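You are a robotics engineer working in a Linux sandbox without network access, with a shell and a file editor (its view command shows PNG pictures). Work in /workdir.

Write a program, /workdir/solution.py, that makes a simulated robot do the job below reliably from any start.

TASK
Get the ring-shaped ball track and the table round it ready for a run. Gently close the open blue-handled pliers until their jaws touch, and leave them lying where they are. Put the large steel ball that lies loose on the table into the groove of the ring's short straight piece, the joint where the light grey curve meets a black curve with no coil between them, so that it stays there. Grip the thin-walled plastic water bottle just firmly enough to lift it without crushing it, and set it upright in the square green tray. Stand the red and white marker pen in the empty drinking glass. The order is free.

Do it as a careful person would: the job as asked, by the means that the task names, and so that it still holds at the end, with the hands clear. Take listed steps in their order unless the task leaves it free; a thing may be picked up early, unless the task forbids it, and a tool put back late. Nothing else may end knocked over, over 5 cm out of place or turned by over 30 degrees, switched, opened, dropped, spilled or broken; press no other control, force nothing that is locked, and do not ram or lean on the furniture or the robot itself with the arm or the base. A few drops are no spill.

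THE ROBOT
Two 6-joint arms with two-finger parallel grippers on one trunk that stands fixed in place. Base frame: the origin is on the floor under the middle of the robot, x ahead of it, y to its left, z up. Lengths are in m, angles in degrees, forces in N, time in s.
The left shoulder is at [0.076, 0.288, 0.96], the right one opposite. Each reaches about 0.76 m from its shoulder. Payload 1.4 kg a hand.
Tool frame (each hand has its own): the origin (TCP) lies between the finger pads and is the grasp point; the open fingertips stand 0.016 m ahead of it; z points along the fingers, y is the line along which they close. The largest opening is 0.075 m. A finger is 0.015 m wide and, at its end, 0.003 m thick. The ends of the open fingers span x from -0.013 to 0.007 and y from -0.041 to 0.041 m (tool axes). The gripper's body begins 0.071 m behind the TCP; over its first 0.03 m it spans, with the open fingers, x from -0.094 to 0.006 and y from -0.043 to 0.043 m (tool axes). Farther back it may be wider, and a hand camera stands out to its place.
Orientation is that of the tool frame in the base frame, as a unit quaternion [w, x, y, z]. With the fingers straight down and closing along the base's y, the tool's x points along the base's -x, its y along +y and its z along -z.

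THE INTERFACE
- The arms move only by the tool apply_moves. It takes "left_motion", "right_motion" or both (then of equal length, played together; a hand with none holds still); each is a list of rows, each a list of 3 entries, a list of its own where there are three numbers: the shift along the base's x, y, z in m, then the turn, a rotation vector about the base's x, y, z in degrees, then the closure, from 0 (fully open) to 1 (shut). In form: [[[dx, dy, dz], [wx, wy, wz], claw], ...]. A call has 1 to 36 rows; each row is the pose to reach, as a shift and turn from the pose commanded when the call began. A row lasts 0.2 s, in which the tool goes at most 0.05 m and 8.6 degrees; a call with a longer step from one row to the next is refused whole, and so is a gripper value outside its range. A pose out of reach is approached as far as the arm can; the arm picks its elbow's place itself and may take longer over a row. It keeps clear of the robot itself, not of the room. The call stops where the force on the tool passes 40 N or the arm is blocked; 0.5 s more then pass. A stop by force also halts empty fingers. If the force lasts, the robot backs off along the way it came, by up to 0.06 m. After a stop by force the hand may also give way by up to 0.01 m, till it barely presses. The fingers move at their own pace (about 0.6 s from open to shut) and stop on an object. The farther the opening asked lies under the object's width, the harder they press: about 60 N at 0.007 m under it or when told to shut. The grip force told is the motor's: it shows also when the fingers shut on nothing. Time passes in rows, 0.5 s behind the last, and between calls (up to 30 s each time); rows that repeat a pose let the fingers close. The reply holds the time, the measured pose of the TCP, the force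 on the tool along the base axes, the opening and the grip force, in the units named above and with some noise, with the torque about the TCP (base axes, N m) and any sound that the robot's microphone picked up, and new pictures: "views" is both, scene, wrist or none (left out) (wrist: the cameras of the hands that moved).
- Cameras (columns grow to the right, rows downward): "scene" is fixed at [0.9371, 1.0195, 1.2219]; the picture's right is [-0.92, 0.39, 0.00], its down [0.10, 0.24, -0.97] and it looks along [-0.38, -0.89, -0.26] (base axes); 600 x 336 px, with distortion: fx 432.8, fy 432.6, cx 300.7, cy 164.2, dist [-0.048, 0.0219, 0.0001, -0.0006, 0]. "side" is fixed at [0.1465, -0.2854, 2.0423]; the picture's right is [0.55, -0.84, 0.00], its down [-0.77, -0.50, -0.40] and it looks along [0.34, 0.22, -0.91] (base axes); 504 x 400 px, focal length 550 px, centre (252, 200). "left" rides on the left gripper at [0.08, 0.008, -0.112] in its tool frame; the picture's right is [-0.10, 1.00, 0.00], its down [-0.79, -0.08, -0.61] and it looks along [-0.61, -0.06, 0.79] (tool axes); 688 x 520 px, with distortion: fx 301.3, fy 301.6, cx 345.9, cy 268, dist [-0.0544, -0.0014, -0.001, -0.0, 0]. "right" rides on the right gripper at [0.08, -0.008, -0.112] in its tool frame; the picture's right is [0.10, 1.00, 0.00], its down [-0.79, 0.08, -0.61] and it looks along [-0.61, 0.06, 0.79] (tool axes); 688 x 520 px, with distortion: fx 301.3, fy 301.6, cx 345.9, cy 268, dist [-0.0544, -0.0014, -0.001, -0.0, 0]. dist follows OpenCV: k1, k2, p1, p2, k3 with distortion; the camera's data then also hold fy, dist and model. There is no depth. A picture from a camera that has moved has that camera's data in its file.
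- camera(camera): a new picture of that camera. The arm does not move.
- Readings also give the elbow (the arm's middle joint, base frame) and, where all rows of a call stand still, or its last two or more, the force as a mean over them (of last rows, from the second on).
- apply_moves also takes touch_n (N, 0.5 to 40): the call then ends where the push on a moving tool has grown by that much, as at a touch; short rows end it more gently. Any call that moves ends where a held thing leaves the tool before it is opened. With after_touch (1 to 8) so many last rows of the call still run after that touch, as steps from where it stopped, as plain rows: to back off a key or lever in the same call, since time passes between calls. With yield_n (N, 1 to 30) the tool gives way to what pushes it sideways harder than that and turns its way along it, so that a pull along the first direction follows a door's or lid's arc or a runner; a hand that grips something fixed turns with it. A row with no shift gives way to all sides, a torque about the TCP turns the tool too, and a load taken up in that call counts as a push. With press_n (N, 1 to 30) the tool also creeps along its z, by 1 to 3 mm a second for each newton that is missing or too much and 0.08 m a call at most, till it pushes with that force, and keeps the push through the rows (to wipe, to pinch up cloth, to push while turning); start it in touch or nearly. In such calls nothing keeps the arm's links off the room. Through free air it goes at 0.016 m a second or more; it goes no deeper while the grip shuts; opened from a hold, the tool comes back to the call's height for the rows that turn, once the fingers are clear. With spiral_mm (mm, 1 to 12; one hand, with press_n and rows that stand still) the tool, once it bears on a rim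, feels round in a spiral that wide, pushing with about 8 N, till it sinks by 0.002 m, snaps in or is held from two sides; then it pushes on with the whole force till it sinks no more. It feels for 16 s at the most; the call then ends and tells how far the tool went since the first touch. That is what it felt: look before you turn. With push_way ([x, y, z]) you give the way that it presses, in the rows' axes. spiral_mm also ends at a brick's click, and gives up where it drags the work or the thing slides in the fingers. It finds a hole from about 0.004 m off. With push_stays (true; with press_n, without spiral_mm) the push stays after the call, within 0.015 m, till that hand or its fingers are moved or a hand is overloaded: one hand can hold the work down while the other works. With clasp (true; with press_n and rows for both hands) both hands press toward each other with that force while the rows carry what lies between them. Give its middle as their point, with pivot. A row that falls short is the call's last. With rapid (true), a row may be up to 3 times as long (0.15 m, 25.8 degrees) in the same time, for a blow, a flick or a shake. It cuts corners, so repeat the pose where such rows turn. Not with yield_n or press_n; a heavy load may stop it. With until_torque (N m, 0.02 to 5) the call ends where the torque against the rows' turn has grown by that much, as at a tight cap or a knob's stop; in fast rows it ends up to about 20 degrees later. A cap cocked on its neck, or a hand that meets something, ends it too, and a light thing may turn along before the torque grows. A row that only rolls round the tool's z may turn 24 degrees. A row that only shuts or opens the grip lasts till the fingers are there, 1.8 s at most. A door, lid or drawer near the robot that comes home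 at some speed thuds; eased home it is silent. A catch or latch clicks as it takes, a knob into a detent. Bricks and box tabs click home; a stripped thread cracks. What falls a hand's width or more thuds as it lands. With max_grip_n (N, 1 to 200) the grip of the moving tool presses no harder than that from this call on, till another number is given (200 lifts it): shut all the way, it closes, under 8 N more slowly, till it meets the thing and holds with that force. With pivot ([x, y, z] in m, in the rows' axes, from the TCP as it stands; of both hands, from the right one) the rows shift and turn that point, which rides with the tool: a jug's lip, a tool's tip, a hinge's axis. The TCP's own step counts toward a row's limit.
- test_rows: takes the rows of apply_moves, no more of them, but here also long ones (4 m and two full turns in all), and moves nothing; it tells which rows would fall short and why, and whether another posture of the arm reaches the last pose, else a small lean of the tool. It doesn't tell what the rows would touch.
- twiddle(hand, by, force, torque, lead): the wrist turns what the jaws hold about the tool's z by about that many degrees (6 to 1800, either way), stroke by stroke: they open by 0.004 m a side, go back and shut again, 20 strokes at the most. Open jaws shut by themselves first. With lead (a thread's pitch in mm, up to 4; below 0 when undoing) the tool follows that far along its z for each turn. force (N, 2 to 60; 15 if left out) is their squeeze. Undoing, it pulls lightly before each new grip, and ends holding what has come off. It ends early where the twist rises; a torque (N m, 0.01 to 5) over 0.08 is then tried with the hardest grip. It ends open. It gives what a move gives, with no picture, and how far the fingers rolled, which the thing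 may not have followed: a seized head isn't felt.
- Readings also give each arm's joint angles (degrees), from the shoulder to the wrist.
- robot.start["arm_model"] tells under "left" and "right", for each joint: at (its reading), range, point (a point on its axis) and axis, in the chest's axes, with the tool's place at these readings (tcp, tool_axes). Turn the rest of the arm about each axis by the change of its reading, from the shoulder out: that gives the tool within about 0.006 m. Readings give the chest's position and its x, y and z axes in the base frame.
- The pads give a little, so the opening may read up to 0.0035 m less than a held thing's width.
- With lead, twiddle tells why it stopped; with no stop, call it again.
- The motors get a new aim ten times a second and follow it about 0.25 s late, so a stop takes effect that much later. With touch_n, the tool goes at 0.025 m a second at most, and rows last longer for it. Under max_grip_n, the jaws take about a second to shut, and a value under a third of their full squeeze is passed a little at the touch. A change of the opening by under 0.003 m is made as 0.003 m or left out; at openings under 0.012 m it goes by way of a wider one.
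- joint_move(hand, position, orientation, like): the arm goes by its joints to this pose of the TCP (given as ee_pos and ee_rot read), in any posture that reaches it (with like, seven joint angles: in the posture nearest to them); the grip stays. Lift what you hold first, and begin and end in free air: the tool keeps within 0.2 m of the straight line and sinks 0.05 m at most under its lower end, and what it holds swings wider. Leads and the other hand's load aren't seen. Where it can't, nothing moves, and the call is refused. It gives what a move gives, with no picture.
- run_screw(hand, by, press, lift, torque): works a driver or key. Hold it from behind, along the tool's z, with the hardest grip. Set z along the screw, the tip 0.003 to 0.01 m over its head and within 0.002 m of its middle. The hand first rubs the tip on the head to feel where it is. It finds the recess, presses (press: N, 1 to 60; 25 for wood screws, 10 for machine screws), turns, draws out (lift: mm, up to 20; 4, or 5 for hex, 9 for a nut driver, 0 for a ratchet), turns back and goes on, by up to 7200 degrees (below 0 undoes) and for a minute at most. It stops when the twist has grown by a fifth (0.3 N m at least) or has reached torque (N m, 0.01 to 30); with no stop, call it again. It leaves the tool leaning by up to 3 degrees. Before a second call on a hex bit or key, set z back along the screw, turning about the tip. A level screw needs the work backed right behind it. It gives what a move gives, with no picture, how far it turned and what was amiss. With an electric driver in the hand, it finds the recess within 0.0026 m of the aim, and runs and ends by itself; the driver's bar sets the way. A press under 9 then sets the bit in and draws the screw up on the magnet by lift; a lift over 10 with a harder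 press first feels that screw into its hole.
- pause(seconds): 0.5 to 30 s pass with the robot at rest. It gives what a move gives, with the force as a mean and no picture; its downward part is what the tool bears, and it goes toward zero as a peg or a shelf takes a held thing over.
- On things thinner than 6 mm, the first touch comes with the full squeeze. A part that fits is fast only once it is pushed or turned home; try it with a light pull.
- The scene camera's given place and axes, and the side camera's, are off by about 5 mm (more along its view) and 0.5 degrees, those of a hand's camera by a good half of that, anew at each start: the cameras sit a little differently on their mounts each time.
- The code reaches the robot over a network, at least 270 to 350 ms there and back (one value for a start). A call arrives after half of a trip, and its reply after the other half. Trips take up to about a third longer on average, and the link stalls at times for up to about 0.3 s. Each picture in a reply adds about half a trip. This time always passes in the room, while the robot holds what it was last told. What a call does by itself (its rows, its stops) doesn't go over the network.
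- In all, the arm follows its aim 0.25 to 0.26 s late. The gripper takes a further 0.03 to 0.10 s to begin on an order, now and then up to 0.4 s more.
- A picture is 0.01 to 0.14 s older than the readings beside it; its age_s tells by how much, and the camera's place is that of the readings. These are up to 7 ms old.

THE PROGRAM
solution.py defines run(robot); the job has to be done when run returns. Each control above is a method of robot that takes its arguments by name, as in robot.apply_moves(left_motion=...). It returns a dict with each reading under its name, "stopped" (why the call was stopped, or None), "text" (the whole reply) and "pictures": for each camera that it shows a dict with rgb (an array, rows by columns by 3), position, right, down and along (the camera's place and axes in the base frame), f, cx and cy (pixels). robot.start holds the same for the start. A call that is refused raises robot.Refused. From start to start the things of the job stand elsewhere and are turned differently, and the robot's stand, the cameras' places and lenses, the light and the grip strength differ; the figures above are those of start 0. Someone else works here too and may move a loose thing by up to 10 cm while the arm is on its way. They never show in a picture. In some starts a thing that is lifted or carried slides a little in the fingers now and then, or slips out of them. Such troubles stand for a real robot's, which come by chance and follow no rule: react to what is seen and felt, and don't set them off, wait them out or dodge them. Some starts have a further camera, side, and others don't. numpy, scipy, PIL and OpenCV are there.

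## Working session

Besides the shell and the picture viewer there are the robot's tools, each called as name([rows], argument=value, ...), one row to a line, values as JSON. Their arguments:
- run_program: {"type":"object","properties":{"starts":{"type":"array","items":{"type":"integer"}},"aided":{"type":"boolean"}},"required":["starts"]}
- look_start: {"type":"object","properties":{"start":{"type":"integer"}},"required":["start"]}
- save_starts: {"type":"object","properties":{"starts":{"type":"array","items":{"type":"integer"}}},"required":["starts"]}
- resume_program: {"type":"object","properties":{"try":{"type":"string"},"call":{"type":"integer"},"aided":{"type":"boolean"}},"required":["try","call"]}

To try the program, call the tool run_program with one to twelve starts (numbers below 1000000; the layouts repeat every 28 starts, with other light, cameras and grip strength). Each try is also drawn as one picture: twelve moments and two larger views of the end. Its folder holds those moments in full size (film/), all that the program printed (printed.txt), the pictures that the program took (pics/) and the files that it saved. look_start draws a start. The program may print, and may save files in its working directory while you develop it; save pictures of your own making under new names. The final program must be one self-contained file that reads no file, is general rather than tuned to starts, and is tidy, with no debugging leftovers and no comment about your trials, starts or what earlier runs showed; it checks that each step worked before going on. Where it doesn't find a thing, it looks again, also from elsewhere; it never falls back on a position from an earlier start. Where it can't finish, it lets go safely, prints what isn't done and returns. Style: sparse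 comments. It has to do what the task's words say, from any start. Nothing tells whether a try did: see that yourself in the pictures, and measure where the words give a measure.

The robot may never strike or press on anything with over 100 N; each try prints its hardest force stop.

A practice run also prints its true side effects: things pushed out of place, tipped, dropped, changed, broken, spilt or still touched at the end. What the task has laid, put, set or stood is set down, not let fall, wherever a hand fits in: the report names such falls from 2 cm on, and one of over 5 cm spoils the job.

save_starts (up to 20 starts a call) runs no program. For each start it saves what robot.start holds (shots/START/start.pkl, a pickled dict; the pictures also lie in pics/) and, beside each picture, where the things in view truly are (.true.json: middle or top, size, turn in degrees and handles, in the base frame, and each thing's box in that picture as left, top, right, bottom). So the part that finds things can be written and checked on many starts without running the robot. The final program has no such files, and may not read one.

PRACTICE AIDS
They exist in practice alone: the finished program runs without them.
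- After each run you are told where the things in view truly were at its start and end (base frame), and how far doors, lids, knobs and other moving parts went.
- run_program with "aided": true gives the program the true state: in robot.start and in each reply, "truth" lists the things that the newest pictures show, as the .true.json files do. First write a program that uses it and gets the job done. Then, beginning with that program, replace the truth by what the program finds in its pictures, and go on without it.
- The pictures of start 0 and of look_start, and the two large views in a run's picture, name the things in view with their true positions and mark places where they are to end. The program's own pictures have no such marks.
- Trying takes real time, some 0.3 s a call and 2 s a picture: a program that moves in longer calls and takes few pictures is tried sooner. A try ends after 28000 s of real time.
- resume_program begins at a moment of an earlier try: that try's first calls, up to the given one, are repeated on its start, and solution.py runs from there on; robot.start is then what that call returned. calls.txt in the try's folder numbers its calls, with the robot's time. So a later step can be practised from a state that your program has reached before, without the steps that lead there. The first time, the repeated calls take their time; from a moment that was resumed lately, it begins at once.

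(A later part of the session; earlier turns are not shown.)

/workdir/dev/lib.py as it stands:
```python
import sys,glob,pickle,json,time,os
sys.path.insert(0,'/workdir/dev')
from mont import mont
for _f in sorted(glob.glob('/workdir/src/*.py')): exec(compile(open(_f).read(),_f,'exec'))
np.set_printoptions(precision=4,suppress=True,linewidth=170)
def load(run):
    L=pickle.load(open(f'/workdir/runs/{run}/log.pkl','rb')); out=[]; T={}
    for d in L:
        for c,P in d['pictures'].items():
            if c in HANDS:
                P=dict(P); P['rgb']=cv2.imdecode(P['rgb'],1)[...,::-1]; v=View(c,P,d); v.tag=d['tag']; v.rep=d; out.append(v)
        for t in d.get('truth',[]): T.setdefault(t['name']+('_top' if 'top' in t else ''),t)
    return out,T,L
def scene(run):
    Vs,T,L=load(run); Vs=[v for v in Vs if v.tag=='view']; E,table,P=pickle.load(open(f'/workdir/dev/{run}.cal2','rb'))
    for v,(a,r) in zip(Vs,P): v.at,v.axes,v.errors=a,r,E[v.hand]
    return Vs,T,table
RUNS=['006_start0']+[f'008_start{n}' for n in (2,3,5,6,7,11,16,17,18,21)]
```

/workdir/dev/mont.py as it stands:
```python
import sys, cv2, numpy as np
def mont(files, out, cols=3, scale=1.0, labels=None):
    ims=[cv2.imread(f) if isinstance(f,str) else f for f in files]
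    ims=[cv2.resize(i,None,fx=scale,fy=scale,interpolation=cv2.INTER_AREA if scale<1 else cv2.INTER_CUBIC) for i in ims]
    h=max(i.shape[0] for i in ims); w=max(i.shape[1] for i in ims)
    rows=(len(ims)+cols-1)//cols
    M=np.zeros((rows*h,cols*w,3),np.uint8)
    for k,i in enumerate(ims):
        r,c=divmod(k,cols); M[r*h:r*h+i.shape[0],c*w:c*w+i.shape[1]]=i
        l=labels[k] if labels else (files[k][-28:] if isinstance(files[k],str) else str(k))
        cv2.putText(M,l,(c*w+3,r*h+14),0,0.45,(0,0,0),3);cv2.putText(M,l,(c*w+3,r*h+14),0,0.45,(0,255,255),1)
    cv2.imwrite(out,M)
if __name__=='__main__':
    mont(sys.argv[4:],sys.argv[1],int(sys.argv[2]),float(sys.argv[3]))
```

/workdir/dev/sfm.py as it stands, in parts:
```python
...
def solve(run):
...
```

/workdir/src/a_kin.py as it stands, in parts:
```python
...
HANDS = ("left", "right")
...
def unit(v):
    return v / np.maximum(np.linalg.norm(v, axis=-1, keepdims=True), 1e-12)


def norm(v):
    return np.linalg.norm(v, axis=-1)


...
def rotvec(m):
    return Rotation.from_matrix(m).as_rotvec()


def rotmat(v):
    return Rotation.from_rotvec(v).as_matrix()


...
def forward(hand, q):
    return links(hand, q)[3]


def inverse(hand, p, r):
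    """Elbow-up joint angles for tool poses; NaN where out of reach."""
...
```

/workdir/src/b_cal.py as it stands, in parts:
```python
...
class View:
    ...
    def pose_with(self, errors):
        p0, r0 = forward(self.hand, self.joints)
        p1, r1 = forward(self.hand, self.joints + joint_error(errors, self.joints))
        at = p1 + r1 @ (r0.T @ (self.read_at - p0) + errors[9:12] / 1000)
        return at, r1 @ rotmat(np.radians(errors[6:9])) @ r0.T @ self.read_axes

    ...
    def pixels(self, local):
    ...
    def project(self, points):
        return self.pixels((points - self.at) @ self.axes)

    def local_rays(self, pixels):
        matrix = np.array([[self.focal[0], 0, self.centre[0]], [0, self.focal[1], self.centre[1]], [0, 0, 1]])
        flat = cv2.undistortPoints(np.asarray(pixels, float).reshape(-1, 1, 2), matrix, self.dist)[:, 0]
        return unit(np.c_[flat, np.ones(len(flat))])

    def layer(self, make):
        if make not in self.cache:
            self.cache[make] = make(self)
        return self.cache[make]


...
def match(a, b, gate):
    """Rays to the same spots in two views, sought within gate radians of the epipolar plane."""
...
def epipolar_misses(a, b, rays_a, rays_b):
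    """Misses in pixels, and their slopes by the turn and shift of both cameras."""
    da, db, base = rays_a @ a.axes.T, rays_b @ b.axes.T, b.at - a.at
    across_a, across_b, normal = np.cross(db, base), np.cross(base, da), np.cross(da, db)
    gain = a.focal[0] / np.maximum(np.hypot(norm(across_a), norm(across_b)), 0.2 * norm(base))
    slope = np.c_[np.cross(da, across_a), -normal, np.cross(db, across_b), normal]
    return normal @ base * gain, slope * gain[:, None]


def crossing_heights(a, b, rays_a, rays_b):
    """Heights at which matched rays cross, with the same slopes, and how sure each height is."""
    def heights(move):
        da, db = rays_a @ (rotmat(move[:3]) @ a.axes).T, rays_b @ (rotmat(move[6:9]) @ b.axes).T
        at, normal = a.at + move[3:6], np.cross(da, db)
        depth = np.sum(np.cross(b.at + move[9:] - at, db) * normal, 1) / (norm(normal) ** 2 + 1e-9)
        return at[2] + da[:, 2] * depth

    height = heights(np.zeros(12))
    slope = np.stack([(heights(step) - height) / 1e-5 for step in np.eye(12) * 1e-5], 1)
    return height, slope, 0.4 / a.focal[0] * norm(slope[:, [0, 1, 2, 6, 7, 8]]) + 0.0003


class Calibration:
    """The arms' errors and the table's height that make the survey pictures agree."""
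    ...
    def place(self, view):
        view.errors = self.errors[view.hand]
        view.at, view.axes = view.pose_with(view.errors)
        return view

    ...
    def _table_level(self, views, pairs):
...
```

```bash
cd /workdir; cat > /tmp/v.py <<'E'
exec(open('/workdir/dev/lib.py').read())
Vs,T,L=load('008_start3'); Vs=[v for v in Vs if v.tag=='view']
for v in (Vs[0],Vs[7]): print(v.focal,v.centre,v.dist)
for v in Vs:
    p,r=forward(v.hand,v.joints); print(v.hand,(r.T@(v.read_at-p)*1e3).round(1),np.degrees(rotvec(r.T@v.read_axes)).round(2),v.rep['pictures'][v.hand].get('age_s'))
PICTURE_SPREAD*=10
C=Calibration(); C.fit(Vs); print(C.table,C.support); [print('  ',np.round(C.errors[h],2)) for h in HANDS]
for v in Vs: print(v.hand,np.r_[np.degrees(rotvec(v.axes@v.pose_with(v.errors)[1].T)),(v.at-v.pose_with(v.errors)[0])*1e3].round(2))
M=np.zeros((14,14),int)
for i,j in combinations(range(14),2):
    a,b=match(Vs[i],Vs[j],0.15); M[i,j]=(np.abs(epipolar_misses(Vs[i],Vs[j],a,b)[0])<0.8).sum()
print(M)
E
OMP_NUM_THREADS=1 python /tmp/v.py
```

```text
[301.3 301.6] [345.9 268. ] [-0.0544 -0.0014 -0.001  -0.      0.    ]
[301.3 301.6] [345.9 268. ] [-0.0544 -0.0014 -0.001  -0.      0.    ]
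left [  80.4    7.3 -111. ] [-28.52 -31.43  91.83] 0.114
left [  81.9    7.  -111.1] [-28.51 -31.09  91.67] 0.118
left [  82.3    7.  -111.6] [-28.34 -31.31  91.66] 0.129
left [  80.     9.3 -111.4] [-28.41 -31.23  91.92] 0.136
left [  79.3    8.9 -111.6] [-28.38 -31.27  91.82] 0.12
left [  78.6    7.4 -111.5] [-28.57 -31.41  91.72] 0.115
left [  78.5    7.6 -111.4] [-28.59 -31.37  91.78] 0.118
right [  84.2   -4.1 -111.4] [-30.33 -27.92  82.01] 0.118
right [  80.    -6.6 -110.9] [-30.51 -27.91  81.61] 0.116
right [  80.2   -5.9 -109.8] [-30.86 -27.71  81.47] 0.133
right [  80.5   -8.3 -110.5] [-30.55 -27.6   81.16] 0.134
right [  80.9   -8.1 -111. ] [-30.08 -27.57  81.06] 0.111
right [  81.2   -5.5 -115.1] [-30.93 -27.25  81.22] 0.132
right [  79.9   -6.6 -111.7] [-30.76 -27.52  81.11] 0.122
0.7772572371430577 456.4946084502833
   [-2.97 -0.03  0.16  1.11  0.65 -2.43 -0.05  0.36  0.13  1.33  1.91  0.61  0.02  0.05  0.31]
   [-1.96  1.36  0.16  7.82  2.4   0.42  0.2  -0.01 -0.61 -6.73 -3.88 -0.4   0.07  0.03  0.32]
left [ 0.37  0.38  0.22  3.16 -2.3  -7.06]
left [ 0.4   0.34 -0.2  -7.16  5.74 -2.29]
left [ -0.26   0.22   0.01 -14.39 -10.25  -0.69]
left [-0.26 -0.33  0.04  8.04 -9.4   3.71]
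left [ 0.16 -0.41  0.19  6.08  3.4   4.57]
left [ 0.4  -0.32  0.25 -3.28  6.33 -0.05]
left [ 0.26 -0.21  0.33  2.35 -2.48 -1.  ]
right [ 0.73 -0.01 -1.9   7.33 -3.21 -5.57]
right [ -1.53   0.63   0.49  -0.39  -5.61 -12.4 ]
right [ -0.65   0.5    0.07 -12.05   9.4    0.73]
right [-0.12  0.27  0.08  6.49  7.49  2.98]
right [-0.62  0.6   0.02  3.78 -4.2   5.06]
right [-0.82 -0.1  -0.07 -6.2  -2.52  2.34]
right [-0.53 -2.06 -0.28  6.23  7.61  9.67]
[[  0 102  55  23  42 138  79  62  34   5  45  28  48  20]
 [  0   0 147  10  13 217  71  47 100   1  45  18 116  42]
 [  0   0   0   5  10 133 116  10   4   5  67  14  99  35]
 [  0   0   0   0  37  16  38  18  13   2   4  32  13  19]
 [  0   0   0   0   0  17  68  21  10   1  24 118  18  24]
 [  0   0   0   0   0   0 218  44  35   5 128  52 180  65]
 [  0   0   0   0   0   0   0  15  10   2 125  33 107 118]
 [  0   0   0   0   0   0   0   0  37   6  14  24  56  44]
 [  0   0   0   0   0   0   0   0   0  10   3  25  95  34]
 [  0   0   0   0   0   0   0   0   0   0   6   5   6   9]
 [  0   0   0   0   0   0   0   0   0   0   0  45  49  59]
 [  0   0   0   0   0   0   0   0   0   0   0   0  30  59]
 [  0   0   0   0   0   0   0   0   0   0   0   0   0  87]
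 [  0   0   0   0   0   0   0   0   0   0   0   0   0   0]]
```

```bash
cd /workdir; cat > /tmp/v.py <<'E'
exec(open('/workdir/dev/lib.py').read())
run=sys.argv[1]
Vs,T,L=load(run); Vs=[v for v in Vs if v.tag=='view']
C=Calibration(); [C.place(v) for v in Vs]
PX={}
for v in Vs:
    r,c=v.layer(features); PX[id(v)]=(v.pixels(r),c)
f0=Vs[0].focal.copy()
for sl,sr in [(1,1),(1,.97),(1,1.03),(.98,1),(1.02,1)]:
    for v in Vs:
        v.focal=f0*(sl if v.hand=='left' else sr); v.cache[features]=(v.local_rays(PX[id(v)][0]),PX[id(v)][1])
    C=Calibration(); C.fit(Vs); print(run,sl,sr,round(C.table,4),round(C.support)); [print('  ',np.round(C.errors[h],2)) for h in HANDS]
E
export OMP_NUM_THREADS=1; python /tmp/v.py 008_start3 > /tmp/c1.txt & python /tmp/v.py 008_start6 > /tmp/c2.txt; wait; cat /tmp/c1.txt /tmp/c2.txt
```

```text
008_start3 1 1 0.7527 252
   [-1.6  -0.17 -0.87  2.65  0.4  -3.19 -0.16 -0.06  0.08  2.05  1.59  1.03  0.05  0.03  0.36]
   [-2.48  1.9  -1.54 10.22  2.34  1.44 -0.19  0.52 -0.6  -7.97 -4.9  -0.65  0.21 -0.29 -0.2 ]
008_start3 1 0.97 0.7563 188
   [-2.2  -0.71 -1.24  3.33  0.24 -3.08 -0.12 -0.04  0.04  2.42  1.68  0.36  0.06  0.01  0.43]
   [ -2.95   2.11   0.22   8.35   2.06   1.51  -0.35   0.18  -0.7  -10.4   -5.08   3.83   0.21  -0.2   -0.5 ]
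008_start3 1 1.03 0.745 211
   [-0.96  0.57  0.13  1.26  0.48 -3.02 -0.13 -0.12  0.17  1.88  1.71  1.81  0.03  0.04  0.28]
   [-2.21  1.48 -2.12 10.39  2.47  1.49 -0.07  0.96 -0.69 -5.87 -4.96 -5.77  0.22 -0.22  0.05]
008_start3 0.98 1 0.7491 208
   [-1.16  0.24  0.07  1.89  0.52 -2.95 -0.13 -0.27  0.23  0.18  1.56  4.47  0.03 -0.02  0.1 ]
   [-2.22  2.09 -2.7  11.14  2.42  1.37 -0.17  0.64 -0.7  -8.05 -4.92 -1.34  0.22 -0.31 -0.14]
008_start3 1.02 1 0.7525 229
   [-2.13 -0.37 -1.34  2.89  0.32 -3.2  -0.15  0.11  0.01  4.14  1.77 -2.37  0.06  0.07  0.56]
   [-2.88  1.34  0.4   8.2   2.17  1.52 -0.24  0.49 -0.59 -8.32 -4.99 -0.17  0.21 -0.15 -0.25]
008_start6 1 1 0.7353 829
   [-0.31  0.56  0.78 -4.77 -1.6   2.24 -0.09 -0.16  0.37 -2.05  3.85  2.31  0.03  0.06  0.12]
   [-0.8   0.65  0.76 -2.85 -0.7   4.5  -0.06 -0.38 -0.06  4.22  1.97 -1.28  0.05  0.03  0.18]
008_start6 1 0.97 0.7388 594
   [-0.57  0.08 -0.76 -2.82 -1.88  2.03 -0.14 -0.1   0.21 -1.43  3.66  0.83  0.06  0.02  0.24]
   [-1.15  0.97  1.67 -3.39 -0.71  4.42 -0.18 -0.66 -0.13  0.68  1.93  4.39 -0.01 -0.01 -0.02]
008_start6 1 1.03 0.7334 533
   [ 0.07  0.86  1.84 -5.84 -1.56  2.41 -0.01 -0.34  0.44 -2.34  4.06  3.79  0.01  0.09  0.08]
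   [-0.15  0.54 -0.75 -1.54 -0.55  4.44 -0.03 -0.23  0.08  8.26  1.82 -7.17  0.08  0.07  0.45]
008_start6 0.98 1 0.7358 695
   [-0.09  0.91  1.58 -5.44 -1.55  2.5   0.   -0.46  0.48 -3.93  3.93  6.12  0.01  0.03 -0.13]
   [-0.45  0.68 -0.34 -1.76 -0.58  4.56 -0.03 -0.42 -0.    5.26  2.04 -2.55  0.07  0.02  0.2 ]
008_start6 1.02 1 0.7367 727
   [-0.55  0.22 -0.27 -3.6  -1.78  2.08 -0.13  0.03  0.23  0.09  3.89 -1.5   0.05  0.07  0.41]
   [-1.    0.74  1.43 -3.43 -0.75  4.29 -0.1  -0.43 -0.16  3.45  1.81 -0.05  0.02  0.05  0.22]
```

```bash
cd /workdir; cat > /tmp/v.py <<'E'
exec(open('/workdir/dev/lib.py').read())
run=sys.argv[1]
Vs,T,L=load(run); Vs=[v for v in Vs if v.tag=='view']
for h in HANDS:
    own=[v for v in Vs if v.hand==h]
    C=Calibration(); C.fit(own); print(h,C.table,C.support,np.round(C.errors[h],2))
    for v in own: print(v.hand,np.r_[np.degrees(rotvec(v.axes@v.pose_with(v.errors)[1].T)),(v.at-v.pose_with(v.errors)[0])*1e3].round(2), v.joints)
    M=np.zeros((7,7),int)
    for i,j in combinations(range(7),2):
        a,b=match(own[i],own[j],0.25); M[i,j]=(np.abs(epipolar_misses(own[i],own[j],a,b)[0])<0.8).sum()
        if len(a)>8:
            E,m=cv2.findEssentialMat(a[:,:2]/a[:,2:],b[:,:2]/b[:,2:],np.eye(3),cv2.RANSAC,0.9999,0.8/300); M[j,i]=m.sum()
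    print(M)
E
export OMP_NUM_THREADS=1; python /tmp/v.py 008_start3
```

```text
left 0.7450453291422316 129.0212999265324 [-0.02  0.23  0.09  1.33  0.33 -2.75 -0.   -0.08  0.12  2.21  2.02  1.18  0.03  0.06  0.28]
left [ 0.03 -0.02  0.01 -0.15 -0.01 -0.14] [-59.8   4.6  86.5  80.6  47.6 -85.7]
left [-0.02  0.06 -0.11 -0.17 -0.5  -0.2 ] [ -48.1   42.8   48.9   51.4   33.5 -104.7]
left [-0.02 -0.02  0.07 -0.18  0.25  0.02] [ -12.1   22.7   68.2   47.3   -8.6 -106.9]
left [-0.06  0.01 -0.03  0.07 -0.1  -0.05] [-29.9   0.5  94.7  64.7  -0.6  -0.3]
left [ 0.06 -0.04  0.02  0.22  0.32  0.35] [-34.8  29.1  61.2  73.9  -0.2  44.8]
left [ 0.08 -0.05  0.07  0.09  0.19  0.2 ] [-21.   33.2  56.9  63.8 -22.7  94.8]
left [-0.07  0.   -0.04  0.11 -0.15 -0.17] [ -9.3  -9.4 120.2  11.9 -27.4 106.8]
[[  0 100  50  23  41 135  75]
 [ 85   0 143   8   9 205  67]
 [ 49 128   0   5  10 129 109]
 [ 22  11   9   0  37  16  39]
 [ 35  11  11  33   0  15  66]
 [120 190 124  16  17   0 202]
 [ 68  62 105  33  59 191   0]]
right 0.7644790118942539 9.680705032263432 [ 0.    0.49 -0.13  7.25  2.05  0.59 -0.44  0.94 -0.86 -8.89 -5.71 -1.39  0.19 -0.09  0.01]
right [ 0.04 -0.1  -0.04  0.35 -0.09 -0.13] [ 60.7   6.1  85.   82.2 -47.3  84.8]
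right [-0.02  0.01  0.11 -0.03  0.08 -0.23] [ 48.4  41.8  50.2  49.8 -33.5 106.2]
right [-0.    0.   -0.   -0.08 -0.   -0.07] [ 12.   23.   67.9  47.1   8.6 108. ]
right [ 0.1   0.2   0.04 -0.34  0.1  -0.07] [29.8  0.4 94.3 65.4  0.3  0.1]
right [-0.21 -0.03  0.02  0.15 -0.12  0.21] [ 34.8  29.5  60.6  74.2   0.1 -44.7]
right [ 0.02  0.09  0.04 -0.28  0.22 -0.  ] [ 21.2  33.4  57.5  63.1  22.4 -94.7]
right [ 0.07 -0.25 -0.16  0.22 -0.19  0.29] [   9.3   -9.2  120.    12.7   27.6 -106.6]
[[ 0  8  4  5 21 26 19]
 [29  0  2  1  7 49 12]
 [12 10  0  0  1  5  1]
 [13  7  7  0 31 39 54]
 [27 21  8 35  0 22  1]
 [49 81 10 36 24  0 32]
 [37 31 10 47 42 78  0]]
```

```bash
cd /workdir; cat > /tmp/v.py <<'E'
exec(open('/workdir/dev/lib.py').read())
run=sys.argv[1]
Vs,T,L=load(run); Vs=[v for v in Vs if v.tag=='view']
own=Vs[:7]; C=Calibration(); C.fit(own)
X=[];D=[]
for i,j in combinations(range(7),2):
    a,b=own[i],own[j]; ra,rb=match(a,b,0.006)
    if len(ra)<3: continue
    da,db=ra@a.axes.T,rb@b.axes.T; n=np.cross(da,db); t=np.sum(np.cross(b.at-a.at,db)*n,1)/norm(n)**2
    ok=(np.abs(epipolar_misses(a,b,ra,rb)[0])<0.7)&(norm(n)>0.15)&(t>0.1)
    R,Cd=a.layer(features); idx=(ra@R.T).argmax(1)
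    X.append((a.at+da*t[:,None])[ok]); D.append(Cd[idx][ok])
X=np.concatenate(X);D=np.concatenate(D); print(len(X))
poses=[]
for v in Vs[7:]:
    C.place(v); R,Cd=v.layer(features); S=D@Cd.T; b=S.argmax(1); ok=S.max(1)>0.92
    ok&=np.sum(unit((X-v.at)@v.axes)*R[b],1)>np.cos(0.3)
    o,rv,tv,inl=cv2.solvePnPRansac(X[ok],(R[b][:,:2]/R[b][:,2:])[ok],np.eye(3),None,iterationsCount=3000,reprojectionError=1.5/300)
    A=cv2.Rodrigues(rv)[0].T; at=-A@tv[:,0]; p,r=forward('right',v.joints)
    print(ok.sum(),len(inl),'tool-frame rot',np.degrees(r.T@rotvec(A@v.read_axes.T)).round(2),'shift',(r.T@(at-v.read_at)*1e3).round(1),'base',np.degrees(rotvec(A@v.read_axes.T)).round(2),((at-v.read_at)*1e3).round(1)); poses.append((at,A))
def f(e): return np.concatenate([np.r_[np.degrees(rotvec(A@v.pose_with(e)[1].T))/0.15,(at-v.pose_with(e)[0])/0.0015] for v,(at,A) in zip(Vs[7:],poses)]+[(e-ARM_USUAL)/ARM_SPREAD])
s=least_squares(f,ARM_USUAL,loss='soft_l1'); print(s.x.round(2)); print(s.fun[:42].reshape(7,6).round(1))
E
export OMP_NUM_THREADS=1; python /tmp/v.py 008_start3
```

```text
1112
112 35 tool-frame rot [-7.48 -2.64 -7.24] shift [  6.6 -13.5  36.2] base [-7.27  7.9  -0.  ] [ 35.1  -2.6 -17.2]
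121 62 tool-frame rot [-7.89 -5.8  -8.12] shift [-12.3   8.5  62.8] base [-8.02  9.26  3.42] [ 37.6   2.  -52.5]
38 9 tool-frame rot [ -3.18  38.16 -25.9 ] shift [-387.4   36.9  -50.8] base [-40.39 -21.41  -6.89] [-252.2  299.5  -26.6]
176 102 tool-frame rot [-2.75 10.82 -1.44] shift [ -8.7 -23.6  -4.3] base [-3.59 10.41  2.33] [ 17.7 -17.1   6.9]
110 45 tool-frame rot [ 6.34 10.03 -1.32] shift [-19.5 -19.4  -2.4] base [-4.9  10.7   1.98] [ 15.4 -22.9   2.3]
298 175 tool-frame rot [10.64  1.24  2.8 ] shift [-26.8   5.3  14.8] base [-2.71 10.51  2.19] [ 19.5 -13.3 -20.3]
117 36 tool-frame rot [ 8.65 -0.3   2.48] shift [-20.7  12.5  23.5] base [-1.58  8.43  2.75] [ 31.   -4.9 -12.4]
[ -2.57   2.76  -8.91  14.11   3.26   3.62   1.21   0.43   0.02 -13.07  -1.9   27.72   0.27   0.01   0.33]
[[   6.3   -0.9   -6.4    3.7   -0.4    0.7]
 [   1.2    5.5    6.8    1.1   -0.2   -2.7]
 [-264.6 -202.4  -37.6 -177.2  196.1    8.3]
 [   1.4    9.4    5.4    3.6   -6.    -1. ]
 [  -1.2    0.8    3.3    1.5    0.2    6.1]
 [  -8.5    0.7    0.     5.1    2.4    5.8]
 [   0.1   -0.2   -0.6    0.1    0.3   -0.7]]
```

```bash
cd /workdir; cat > dev/t_free.py <<'E'
exec(open('/workdir/dev/lib.py').read())
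def relocate(v,others,gate=0.35):
    X=[];D=[]
    for a,b in combinations(others,2):
        ra,rb=match(a,b,0.006)
        if len(ra)<3: continue
        da,db=ra@a.axes.T,rb@b.axes.T; n=np.cross(da,db); t=np.sum(np.cross(b.at-a.at,db)*n,1)/norm(n)**2
        ok=(np.abs(epipolar_misses(a,b,ra,rb)[0])<0.7)&(norm(n)>0.15)&(t>0.1)
        R,Cd=a.layer(features); idx=(ra@R.T).argmax(1)
        X.append((a.at+da*t[:,None])[ok]); D.append(Cd[idx][ok])
    X=np.concatenate(X);D=np.concatenate(D)
    R,Cd=v.layer(features); S=D@Cd.T; S[unit((X-v.at)@v.axes)@R.T<np.cos(gate)]=0; b=S.argmax(1); ok=S.max(1)>0.9
    o,rv,tv,inl=cv2.solvePnPRansac(X[ok],(R[b][:,:2]/R[b][:,2:])[ok],np.eye(3),None,iterationsCount=5000,reprojectionError=1.5/300)
    A=cv2.Rodrigues(rv)[0].T
    return -A@tv[:,0],A,len(inl)
def free(Vs,rounds=((0.02,(4,3,2,1.5,1)),(0.006,(1,1,.8,.8)))):
    n=len(Vs); a0=[(v.at.copy(),v.axes.copy()) for v in Vs]
    for gate,scales in rounds:
        pairs=[(i,j,*match(Vs[i],Vs[j],gate)) for i,j in combinations(range(n),2)]; pairs=[p for p in pairs if len(p[2])>=6]
        for sc in scales:
            H=np.zeros((6*n,6*n)); g=np.zeros(6*n)
            for i,j,a,b in pairs:
                m,s=epipolar_misses(Vs[i],Vs[j],a,b); m=m/sc; w=1/(1+m*m); s=s/sc*w[:,None]; ix=np.r_[6*i:6*i+6,6*j:6*j+6]
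                H[np.ix_(ix,ix)]+=s.T@s; g[ix]+=s.T@(m*w)
            sp=np.tile([.03]*3+[.01]*3,n); d=np.concatenate([np.r_[rotvec(v.axes@r.T),v.at-a] for v,(a,r) in zip(Vs,a0)])
            x=-np.linalg.solve(H+np.diag(1/sp**2),g+d/sp**2)
            for v,e in zip(Vs,x.reshape(-1,6)): v.axes=rotmat(e[:3])@v.axes; v.at=v.at+e[3:]
    return sum((np.abs(epipolar_misses(Vs[i],Vs[j],a,b)[0])<.8).sum() for i,j,a,b in pairs)
if __name__=='__main__':
    run='008_start3'
    Vs,T,L=load(run); Vs=[v for v in Vs if v.tag=='view']
    good=Vs[:7]; C=Calibration(); C.fit(good); E=ARM_USUAL.copy(); E[3]=10; C.errors['right']=E
    for k in (12,10,8,11,13,7,9):
        v=C.place(Vs[k]); v.at,v.axes,n=relocate(v,good,0.2); good=good+[v]; print(k,n,free(good))
    pickle.dump([(v.at,v.axes) for v in Vs],open('/workdir/dev/008_start3.free','wb'))
    for run in RUNS:
        if run=='008_start3': continue
        Vs,T,tb=scene(run); print(run,free(Vs)); pickle.dump([(v.at,v.axes) for v in Vs],open(f'/workdir/dev/{run}.free','wb'))
E
export OMP_NUM_THREADS=1; time python dev/t_free.py
```

```text
12 188 3107
10 149 3818
8 94 4273
11 5 3160Traceback (most recent call last):
  File "/workdir/dev/t_free.py", line 34, in <module>
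    v=C.place(Vs[k]); v.at,v.axes,n=relocate(v,good,0.2); good=good+[v]; print(k,n,free(good))
                                    ~~~~~~~~^^^^^^^^^^^^
  File "/workdir/dev/t_free.py", line 15, in relocate
    return -A@tv[:,0],A,len(inl)
                        ~~~^^^^^
TypeError: object of type 'NoneType' has no len()

real	0m10.611s
user	0m10.408s
sys	0m0.672s
```

```bash
cd /workdir; python - <<'E'
s=open('dev/t_free.py').read()
s=s.replace("E=ARM_USUAL.copy(); E[3]=10;","E=ARM_USUAL.copy(); E[:12]=[-1,1,0,9,2.4,1,0,0,0,-8,-5,0];").replace("relocate(v,good,0.2)","relocate(v,good,0.14)").replace("ok=S.max(1)>0.9","ok=S.max(1)>0.93")
open('dev/t_free.py','w').write(s)
E
export OMP_NUM_THREADS=1; time python dev/t_free.py
```

```text
12 107 2951
10 86 3656
8 41 4081Traceback (most recent call last):
  File "/workdir/dev/t_free.py", line 34, in <module>
    v=C.place(Vs[k]); v.at,v.axes,n=relocate(v,good,0.14); good=good+[v]; print(k,n,free(good))
                                    ~~~~~~~~^^^^^^^^^^^^^
  File "/workdir/dev/t_free.py", line 13, in relocate
    o,rv,tv,inl=cv2.solvePnPRansac(X[ok],(R[b][:,:2]/R[b][:,2:])[ok],np.eye(3),None,iterationsCount=5000,reprojectionError=1.5/300)
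                ~~~~~~~~~~~~~~~~~~^^^^^^^^^^^^^^^^^^^^^^^^^^^^^^^^^^^^^^^^^^^^^^^^^^^^^^^^^^^^^^^^^^^^^^^^^^^^^^^^^^^^^^^^^^^^^^^^^
cv2.error: OpenCV(4.12.0) /io/opencv/modules/calib3d/src/solvepnp.cpp:239: error: (-215:Assertion failed) npoints >= 4 && npoints == std::max(ipoints.checkVector(2, CV_32F), ipoints.checkVector(2, CV_64F)) in function 'solvePnPRansac'


real	0m7.353s
user	0m7.073s
sys	0m0.707s
```

```bash
cd /workdir; python - <<'E'
s=open('dev/t_free.py').read()
a=s.index("    good=Vs[:7]; C="); b=s.index("    pickle.dump([(v.at,v.axes) for v in Vs],open('/workdir/dev/008_start3.free'")
s=s[:a]+"""    good=Vs[:7]; C=Calibration(); C.fit(good)
    for k in (12,10,8,11,13,7):
        v=C.place(Vs[k]); v.at,v.axes,n=relocate(v,Vs[:7],0.3); good=good+[v]; print(k,n)
    def f(e): return np.concatenate([np.r_[np.degrees(rotvec(v.axes@v.pose_with(e)[1].T))/0.3,(v.at-v.pose_with(e)[0])/0.003] for v in good[7:]]+[(e-ARM_USUAL)/ARM_SPREAD/3])
    print(free(good)); s=least_squares(f,ARM_USUAL); print(s.x.round(2)); print(s.fun[:36].reshape(6,6).round(1))
    v=Vs[9]; v.at,v.axes=v.pose_with(s.x); v.at,v.axes,n=relocate(v,good,0.08); print(n,free(Vs))
"""+s[b:]
s=s.replace("ok=S.max(1)>0.93","ok=S.max(1)>0.92")
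open('dev/t_free.py','w').write(s)
E
export OMP_NUM_THREADS=1; time python dev/t_free.py
```

```text
12 194
10 105
8 67
11 49
13 40
7 31
6682
[  0.37   7.71 -11.72  16.99   2.56   1.6   -0.12  -0.2    0.33 -27.03  -2.35  28.78   0.05  -0.63   0.76]
[[-2.4  1.3  0.1 -3.4  0.8  4.6]
 [-1.5  1.2 -0.1  6.5  8.8  0.2]
 [-3.7  1.2  2.  -4.5 -7.1  1.2]
 [-2.8  3.2 -0.   4.7  1.1  6.9]
 [-1.5 -4.9 -0.3 -4.6  9.3 -2.1]
 [ 4.8 -0.9 -5.4  9.1  1.9 -5.9]]
13 6933
006_start0 7653
008_start2 8761
008_start5 8817
008_start6 9811
008_start7 7416
008_start11 8515
008_start16 8570
008_start17 6821
008_start18 9127
008_start21 7731
real	0m48.557s
user	0m52.934s
sys	0m1.815s
```

```bash
cd /workdir; cat > /tmp/v.py <<'E'
exec(open('/workdir/dev/lib.py').read())
for run in ['008_start3','008_start6']:
    Vs,T,L=load(run); Vs=[v for v in Vs if v.tag=='view']; P=pickle.load(open(f'/workdir/dev/{run}.free','rb'))
    print(run)
    for v,(a,r) in zip(Vs,P):
        v.at,v.axes=a,r
        p0,r0=forward(v.hand,v.joints); D=r@v.read_axes.T
        p1=a+D@(p0-v.read_at); dq=inverse(v.hand,p1,D@r0)-v.joints
        print(v.hand[0],v.joints,'dq',dq.round(1),'dcam',((a-v.read_at)*1e3).round(0),'dtcp',((p1-p0)*1e3).round(0),'rot',np.degrees(rotvec(D)).round(1))
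    C=Calibration(); pairs=[(i,j,*match(Vs[i],Vs[j],0.006)) for i,j in combinations(range(14),2)]; print(C._table_level(Vs,[p for p in pairs if len(p[2])>5]),C.support)
E
export OMP_NUM_THREADS=1; python /tmp/v.py
```

```text
008_start3
l [-59.8   4.6  86.5  80.6  47.6 -85.7] dq [ 1.1 14.2 -3.6 -9.7  0.1 -4.4] dcam [ 44. -63. -58.] dtcp [ 40. -55. -59.] rot [ 3.8  1.6 -1.9]
l [ -48.1   42.8   48.9   51.4   33.5 -104.7] dq [ -5.7 -11.1  22.1  -5.4   3.2   2.8] dcam [-59.  -4. -19.] dtcp [-63.   4. -23.] rot [ 4.   1.5 -2. ]
l [ -12.1   22.7   68.2   47.3   -8.6 -106.9] dq [-27.1  -5.1  10.3  -2.5  17.8  18.3] dcam [ -99. -165.  -15.] dtcp [-104. -162.  -20.] rot [ 2.4  1.6 -1.7]
l [-29.9   0.5  94.7  64.7  -0.6  -0.3] dq [ -7.8  40.3 -62.9  24.9   2.6   4.6] dcam [  84. -109.   32.] dtcp [  79. -110.   27.] rot [ 2.   1.3 -2.6]
l [-34.8  29.1  61.2  73.9  -0.2  44.8] dq [ 1.5  nan  nan  nan -0.  -4.3] dcam [ 52. -14.  29.] dtcp [ 49. -16.  26.] rot [ 2.1  1.3 -2.7]
l [-21.   33.2  56.9  63.8 -22.7  94.8] dq [-1.8 -4.8  9.5 -3.   1.1 -1.2] dcam [-26.  -4. -14.] dtcp [-27.  -3. -14.] rot [ 1.8  0.6 -2.3]
l [ -9.3  -9.4 120.2  11.9 -27.4 106.8] dq [-10.2  10.6  -7.1  -3.4   8.7   3.3] dcam [ 28. -66. -17.] dtcp [ 27. -64. -18.] rot [ 2.4  0.7 -1.2]
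r [ 60.7   6.1  85.   82.2 -47.3  84.8] dq [-2.4 18.5 -9.8 -0.5  3.2  2.7] dcam [ 58.  65. -67.] dtcp [ 39.  47. -69.] rot [-7.2  7.8 -0.4]
r [ 48.4  41.8  50.2  49.8 -33.5 106.2] dq [ 4.7 -6.7 16.7  4.1  0.6 -2.7] dcam [-43.   9. -43.] dtcp [-66.  -9. -53.] rot [-8.7  9.3  3.1]
r [ 12.   23.   67.9  47.1   8.6 108. ] dq [ 25.8  -0.6   2.5   7.8 -11.1 -20.5] dcam [-90. 167. -33.] dtcp [-113.  165.  -37.] rot [-1.2 11.2  2.7]
r [29.8  0.4 94.3 65.4  0.3  0.1] dq [ 6.7  nan  nan  nan  1.4 -5. ] dcam [ 92. 112.  34.] dtcp [ 73. 110.  15.] rot [-3.6 10.4  2.2]
r [ 34.8  29.5  60.6  74.2   0.1 -44.7] dq [-2.6  nan  nan  nan  2.5  4.1] dcam [61. 15. 32.] dtcp [42. 10. 14.] rot [-5.  10.8  2. ]
r [ 21.2  33.4  57.5  63.1  22.4 -94.7] dq [1.2 0.9 2.2 7.9 1.6 0.5] dcam [-14.   4. -18.] dtcp [-38.  -0. -28.] rot [-2.8 10.5  2.2]
r [   9.3   -9.2  120.    12.7   27.6 -106.6] dq [  9.9  14.7 -12.1   3.7  -5.5  -5.2] dcam [ 43.  69. -18.] dtcp [ 29.  71. -32.] rot [-1.6  8.4  2.6]
0.6434999999999952 94.69894633840478
008_start6
l [-59.9   4.6  86.6  80.4  47.7 -86.5] dq [ 0.   8.  -2.1 -9.3 -1.8  1.5] dcam [ 21. -33. -36.] dtcp [ 23. -44. -35.] rot [-4.7 -0.5  0.7]
l [ -48.1   42.5   48.8   52.6   33.7 -104.4] dq [-3.1 -3.4  9.4 -7.4 -0.1  4.3] dcam [-24. -10. -19.] dtcp [-22. -19. -15.] rot [-4.3 -0.8 -0.3]
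l [ -12.    22.4   68.7   46.5   -8.5 -106.8] dq [-12.5  -4.3   8.8  -8.2   7.1  10.6] dcam [-38. -83. -11.] dtcp [-35. -88.  -4.] rot [-3.1 -2.   0. ]
l [-29.9   0.5  94.6  64.5  -0.5  -0.3] dq [ -4.   14.6 -19.    1.2  -0.1   5.3] dcam [ 46. -62.   6.] dtcp [ 49. -65.  13.] rot [-3.4 -1.6  0.9]
l [-34.7  29.2  60.8  74.8  -0.1  44.8] dq [  0.8  10.2 -18.    4.9  -1.6   0.9] dcam [ 32. -19.   6.] dtcp [ 35. -22.   9.] rot [-3.1 -1.4  1.2]
l [-21.2  33.5  56.1  64.5 -22.4  94.9] dq [-1.2 -2.7  7.6 -8.  -0.9  2.6] dcam [-5. -8. -8.] dtcp [ -2. -13.  -7.] rot [-2.5 -1.2  0.5]
l [ -9.2  -9.4 120.5  10.8 -27.9 106.9] dq [-5.7  5.7 -1.2 -8.6  3.1  4.6] dcam [ 16. -33.  -7.] dtcp [ 18. -38.  -4.] rot [-2.4 -1.6 -1. ]
r [ 59.9   4.6  86.5  80.3 -47.7  85.8] dq [-1.   6.3 -0.5 -6.7 -0.4  4.5] dcam [ 25.  33. -27.] dtcp [ 24.  28. -27.] rot [-2.6  0.5  2. ]
r [ 48.   42.6  49.3  51.8 -33.3 104.7] dq [ 1.7 -5.8 13.1 -6.6 -1.9  2.2] dcam [-20.   3. -10.] dtcp [-20.  -3. -12.] rot [-3.3 -0.6  2.1]
r [ 12.1  22.3  68.9  46.8   8.4 106.9] dq [10.5 -5.3 10.4 -6.3 -8.1 -3.9] dcam [-35.  69.  -5.] dtcp [-36.  65. -10.] rot [-2.9 -1.8  2.2]
r [30.   0.4 94.7 64.5  0.3  0.2] dq [  4.1  13.3 -17.4   2.9  -2.4  -0.1] dcam [44. 45.  9.] dtcp [44. 48. 12.] rot [-1.2 -2.3  3.1]
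r [ 34.8  29.6  60.1  75.1  -0.  -44.9] dq [ -0.8  10.8 -20.    7.9  -1.1   4.3] dcam [30.  4.  5.] dtcp [33.  8.  9.] rot [-1.2 -2.2  3.1]
r [ 21.1  33.4  56.6  63.8  22.5 -95. ] dq [ 0.4 -1.4  3.5 -3.5 -1.9  3.3] dcam [ -7.   0. -13.] dtcp [-0. -1. -8.] rot [-2.  -3.5  2.3]
r [   9.1   -9.3  120.4   11.1   27.9 -106.8] dq [ 4.8  4.6 -2.7 -4.  -5.7  1.6] dcam [ 13.  30. -12.] dtcp [18. 26. -5.] rot [-3.6 -3.6  0.7]
0.8404999999999735 1052.7924628087667
```

```bash
cd /workdir; python - <<'E'
s=open('src/b_cal.py').read()
a=s.index("    across_a, across_b, normal = "); b=s.index("def crossing_heights")
s=s[:a]+'''    across_a, across_b, normal = np.cross(db, base), np.cross(base, da), np.cross(da, db)
    size = np.maximum(np.hypot(norm(across_a), norm(across_b)), 0.2 * norm(base))[:, None]
    miss, on_a, on_b = (normal @ base)[:, None] / size, (da @ base)[:, None], (db @ base)[:, None]
    stretch = 2 * base - on_a * da - on_b * db
    slope = np.c_[np.cross(da, across_a), -normal, np.cross(db, across_b), normal]
    slope -= miss / size * np.c_[on_a * across_b, -stretch, -on_b * across_a, stretch]
    return a.focal[0] * miss[:, 0], a.focal[0] * slope / size


'''+s[b:]
open('src/b_cal.py','w').write(s)
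E
cat > /tmp/t.py <<'E'
exec(open('/workdir/dev/lib.py').read())
Vs,T,tb=scene('008_start6'); a,b=Vs[0],Vs[5]; ra,rb=match(a,b,0.15); m,s=epipolar_misses(a,b,ra,rb)
k=np.abs(m).argmax(); num=[]
import copy
for e in np.eye(12)*1e-6:
    a2,b2=copy.copy(a),copy.copy(b); a2.axes=rotmat(e[:3])@a.axes; a2.at=a.at+e[3:6]; b2.axes=rotmat(e[6:9])@b.axes; b2.at=b.at+e[9:]
    num.append((epipolar_misses(a2,b2,ra,rb)[0][k]-m[k])/1e-6)
print(np.array(num).round(1),s[k].round(1))
E
export OMP_NUM_THREADS=1; python /tmp/t.py;  python dev/t_free.py; python /tmp/v.py
```

```text
[-145.4  114.9  101.1   46.6   43.4   17.7  147.  -120.6  -91.4  -46.6  -43.4  -17.7] [-145.4  114.9  101.1   46.6   43.4   17.7  147.  -120.6  -91.4  -46.6  -43.4  -17.7]
12 186
10 105
8 65
11 49
13 40
7 31
6694
[-2.83  3.39 -7.48 12.35  3.52  3.92  1.11  0.23  0.02 -8.64 -1.83 18.68  0.28 -0.06  0.97]
[[-4.  -0.1  0.2  1.7  1.1  2.8]
 [-0.2  4.1  1.9  1.5 -2.5 -1.1]
 [-0.4  0.8  2.5  0.4  1.4 -1.1]
 [-1.2  0.3  1.6  1.3 -0.4  2.9]
 [ 1.1 -1.5 -0.1  1.2  0.4 -0.8]
 [ 3.8 -2.8 -3.8  1.3 -1.9 -0.8]]
24 6922
006_start0 7649
008_start2 8760
008_start5 9062
008_start6 9796
008_start7 7430
008_start11 8749
008_start16 8572
008_start17 7090
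008_start18 9117
008_start21 7957
008_start3
l [-59.8   4.6  86.5  80.6  47.6 -85.7] dq [ 0.2  0.6 -0.1  1.2  0.3 -3.1] dcam [ 5. -8. -1.] dtcp [ 1.  0. -2.] rot [ 3.8  1.6 -1.9]
l [ -48.1   42.8   48.9   51.4   33.5 -104.7] dq [-0.   0.9 -0.5  1.9  0.1 -3. ] dcam [ 4. -8. -4.] dtcp [-0.  0. -8.] rot [ 4.   1.4 -2. ]
l [ -12.1   22.7   68.2   47.3   -8.6 -106.9] dq [-0.   0.9 -0.4  1.9  0.4 -2.6] dcam [ 4. -2. -4.] dtcp [-2.  1. -9.] rot [ 2.4  1.5 -1.7]
l [-29.9   0.5  94.7  64.7  -0.6  -0.3] dq [ 0.1  0.4  0.5  1.2  0.2 -2.9] dcam [ 1.  7. -1.] dtcp [-4.  6. -5.] rot [ 2.   1.3 -2.6]
l [-34.8  29.1  61.2  73.9  -0.2  44.8] dq [ 0.1 -0.1  1.3  1.1  0.3 -2.9] dcam [-4. 10. -4.] dtcp [-6.  8. -6.] rot [ 2.1  1.2 -2.7]
l [-21.   33.2  56.9  63.8 -22.7  94.8] dq [-0.3 -0.1  1.3  0.9  0.5 -2.6] dcam [ -7.   0. -10.] dtcp [ -8.   1. -11.] rot [ 1.8  0.6 -2.3]
l [ -9.3  -9.4 120.2  11.9 -27.4 106.8] dq [-0.7  0.3  0.8  1.   0.9 -2.3] dcam [ -4.  -4. -12.] dtcp [ -5.  -3. -13.] rot [ 2.4  0.7 -1.2]
r [ 60.7   6.1  85.   82.2 -47.3  84.8] dq [-5.2  2.9 -0.2  2.8  3.1  6.5] dcam [ 35.  -1. -20.] dtcp [ 16. -19. -22.] rot [-7.2  7.8 -0.4]
r [ 48.4  41.8  50.2  49.8 -33.5 106.2] dq [-2.8  7.7 -5.1  7.6  4.   5.2] dcam [ 38.   7. -53.] dtcp [ 15. -11. -63.] rot [-8.8  9.4  3.1]
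r [ 12.   23.   67.9  47.1   8.6 108. ] dq [-1.8  8.4 -9.5 12.6  3.2  3.4] dcam [ 21.  -6. -38.] dtcp [ -1.  -7. -43.] rot [-1.5 10.7  2.8]
r [29.8  0.4 94.3 65.4  0.3  0.1] dq [-4.   7.5 -5.8  9.4  3.1  5.5] dcam [ 16. -17.   6.] dtcp [ -2. -20. -13.] rot [-3.6 10.4  2.1]
r [ 34.8  29.5  60.6  74.2   0.1 -44.7] dq [ -3.7   9.4 -11.6  14.1   2.6   5.3] dcam [ 17. -23.   2.] dtcp [ -2. -28. -16.] rot [-5.  10.8  1.9]
r [ 21.2  33.4  57.5  63.1  22.4 -94.7] dq [ -2.5   9.5 -11.9  15.    2.5   4.5] dcam [ 18. -15. -20.] dtcp [ -5. -19. -29.] rot [-2.7 10.5  2.2]
r [   9.3   -9.2  120.    12.7   27.6 -106.6] dq [-1.9  8.6 -7.5  9.1  3.4  3.6] dcam [ 30.  -6. -13.] dtcp [ 16.  -4. -28.] rot [-1.6  8.3  2.6]
0.7459999999999839 380.5462455778302
008_start6
l [-59.9   4.6  86.6  80.4  47.7 -86.5] dq [-0.3  1.4  0.8 -5.2 -1.7  1.9] dcam [  3.  -6. -15.] dtcp [  5. -16. -14.] rot [-4.7 -0.5  0.7]
l [ -48.1   42.5   48.8   52.6   33.7 -104.4] dq [-0.5  2.1 -0.9 -3.9 -1.7  1.9] dcam [  4.  -8. -14.] dtcp [  6. -18. -10.] rot [-4.3 -0.8 -0.3]
l [ -12.    22.4   68.7   46.5   -8.5 -106.8] dq [-0.8  1.2  0.2 -4.4 -1.2  2.4] dcam [ 9. -9. -7.] dtcp [ 12. -13.  -1.] rot [-3. -2.  0.]
l [-29.9   0.5  94.6  64.5  -0.5  -0.3] dq [ 0.2  1.1  0.9 -5.1 -1.8  1.4] dcam [ 11. -11. -13.] dtcp [ 14. -14.  -6.] rot [-3.4 -1.6  0.9]
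l [-34.7  29.2  60.8  74.8  -0.1  44.8] dq [ 0.2  0.8  1.4 -5.1 -1.4  1.5] dcam [ 11. -10. -11.] dtcp [ 13. -13.  -8.] rot [-3.1 -1.4  1.2]
l [-21.2  33.5  56.1  64.5 -22.4  94.9] dq [-0.2  0.4  2.2 -5.4 -1.4  1.6] dcam [ 7. -5. -6.] dtcp [10. -9. -5.] rot [-2.5 -1.2  0.5]
l [ -9.2  -9.4 120.5  10.8 -27.9 106.9] dq [-0.4  1.3  1.6 -5.7 -1.6  1.8] dcam [ 2. -1. -4.] dtcp [ 5. -7. -1.] rot [-2.4 -1.6 -1. ]
r [ 59.9   4.6  86.5  80.3 -47.7  85.8] dq [-0.8  0.5  0.6 -1.8 -0.4  4.2] dcam [ 8.  7. -3.] dtcp [ 7.  3. -3.] rot [-2.6  0.5  2. ]
r [ 48.   42.6  49.3  51.8 -33.3 104.7] dq [-1.   0.2  2.  -2.9 -0.3  4.9] dcam [11.  3. -5.] dtcp [10. -3. -7.] rot [-3.3 -0.6  2.1]
r [ 12.1  22.3  68.9  46.8   8.4 106.9] dq [-1.6  1.1  0.4 -2.   0.1  5. ] dcam [13. -7. -0.] dtcp [ 12. -11.  -5.] rot [-3.  -1.8  2.2]
r [30.   0.4 94.7 64.5  0.3  0.2] dq [-0.5 -0.5  2.1 -3.  -0.7  4.2] dcam [ 9. -8. -8.] dtcp [ 8. -5. -6.] rot [-1.2 -2.3  3.1]
r [ 34.8  29.6  60.1  75.1  -0.  -44.9] dq [-0.3  0.5  1.2 -2.9 -1.3  3.8] dcam [  7.  -6. -13.] dtcp [10. -2. -9.] rot [-1.2 -2.2  3.1]
r [ 21.1  33.4  56.6  63.8  22.5 -95. ] dq [-0.5  1.5 -1.1 -1.5 -1.5  4.2] dcam [  4.  -3. -13.] dtcp [11. -4. -8.] rot [-2.  -3.5  2.3]
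r [   9.1   -9.3  120.4   11.1   27.9 -106.8] dq [-0.2  0.4  0.3 -1.7 -1.4  4.4] dcam [ -1.   1. -11.] dtcp [ 4. -3. -4.] rot [-3.5 -3.6  0.7]
0.7339999999999852 783.5282923138523
```

```bash
cd /workdir; cat > /tmp/v.py <<'E'
exec(open('/workdir/dev/lib.py').read())
ims=[]
for run in ['008_start3']:
    Vs,T,L=load(run); Vs=[v for v in Vs if v.tag=='view']; P=pickle.load(open(f'/workdir/dev/{run}.free','rb'))
    pts=np.array([T['large steel ball']['centre'],T['pin tray_top']['top'],T['pliers handle']['pivot'],T['marker pen']['centre'],T['straight track groove_top']['top']])
    for v,(a,r) in list(zip(Vs,P))[7:13]:
        im=v.rgb[...,::-1].copy()
        for u in v.project(pts): cv2.circle(im,tuple(u.astype(int)),5,(0,0,255),2)
        v.at,v.axes=a,r
        for u in v.project(pts): cv2.circle(im,tuple(u.astype(int)),5,(255,0,0),2)
        ims.append(im)
    for d in L:
        if d['call']=='joint_move' and d['args']['hand']=='right': print(d['right_wrist_force'],d['right_wrist_torque'],d['right_elbow'],d['stopped'],d['right_joint angles'])
mont(ims,'/tmp/a.png',3,0.85)
E
export OMP_NUM_THREADS=1; python /tmp/v.py
```

```text
[0.3, -1.4, 0.0] [-0.01, -0.09, 0.02] [0.0809, -0.3081, 1.224] None [-20.7, 0.6, 0.0, 91.6, 76.1, 89.8, -1.3]
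[0.1, 4.7, 3.4] [0.03, 0.1, 0.0] [0.0831, -0.2579, 1.2229] None [60.7, 6.1, 0.0, 85.0, 82.2, 137.3, -84.8]
[-3.5, -2.1, -2.1] [-0.06, -0.08, -0.03] [0.1899, -0.153, 1.1569] None [48.4, 41.8, 0.0, 50.2, 49.8, 123.5, -106.2]
[5.3, 0.7, 2.5] [-0.11, -0.1, -0.03] [0.181, -0.2739, 1.2031] None [12.0, 23.0, 0.0, 67.9, 47.1, 81.4, -108.0]
[4.0, 2.8, 5.1] [-0.03, 0.04, 0.0] [0.0789, -0.2891, 1.2241] None [29.8, 0.4, 0.0, 94.3, 65.4, 89.7, -0.1]
[-5.7, -6.6, -4.9] [0.1, -0.05, 0.11] [0.1829, -0.2139, 1.1901] None [34.8, 29.5, 0.0, 60.6, 74.2, 89.9, 44.7]
[-4.1, -0.6, -3.5] [-0.02, -0.1, 0.04] [0.2141, -0.2399, 1.1799] None [21.2, 33.4, 0.0, 57.5, 63.1, 67.6, 94.7]
[5.1, 1.2, 2.4] [-0.03, 0.1, -0.01] [0.0378, -0.3039, 1.221] None [9.3, -9.2, 0.0, 120.0, 12.7, 62.4, 106.6]
[0.7, 0.7, -0.4] [0.01, -0.01, -0.05] [0.0769, -0.306, 1.2242] None [-19.9, -0.4, 0.0, 92.4, 75.7, 89.5, -0.2]
```

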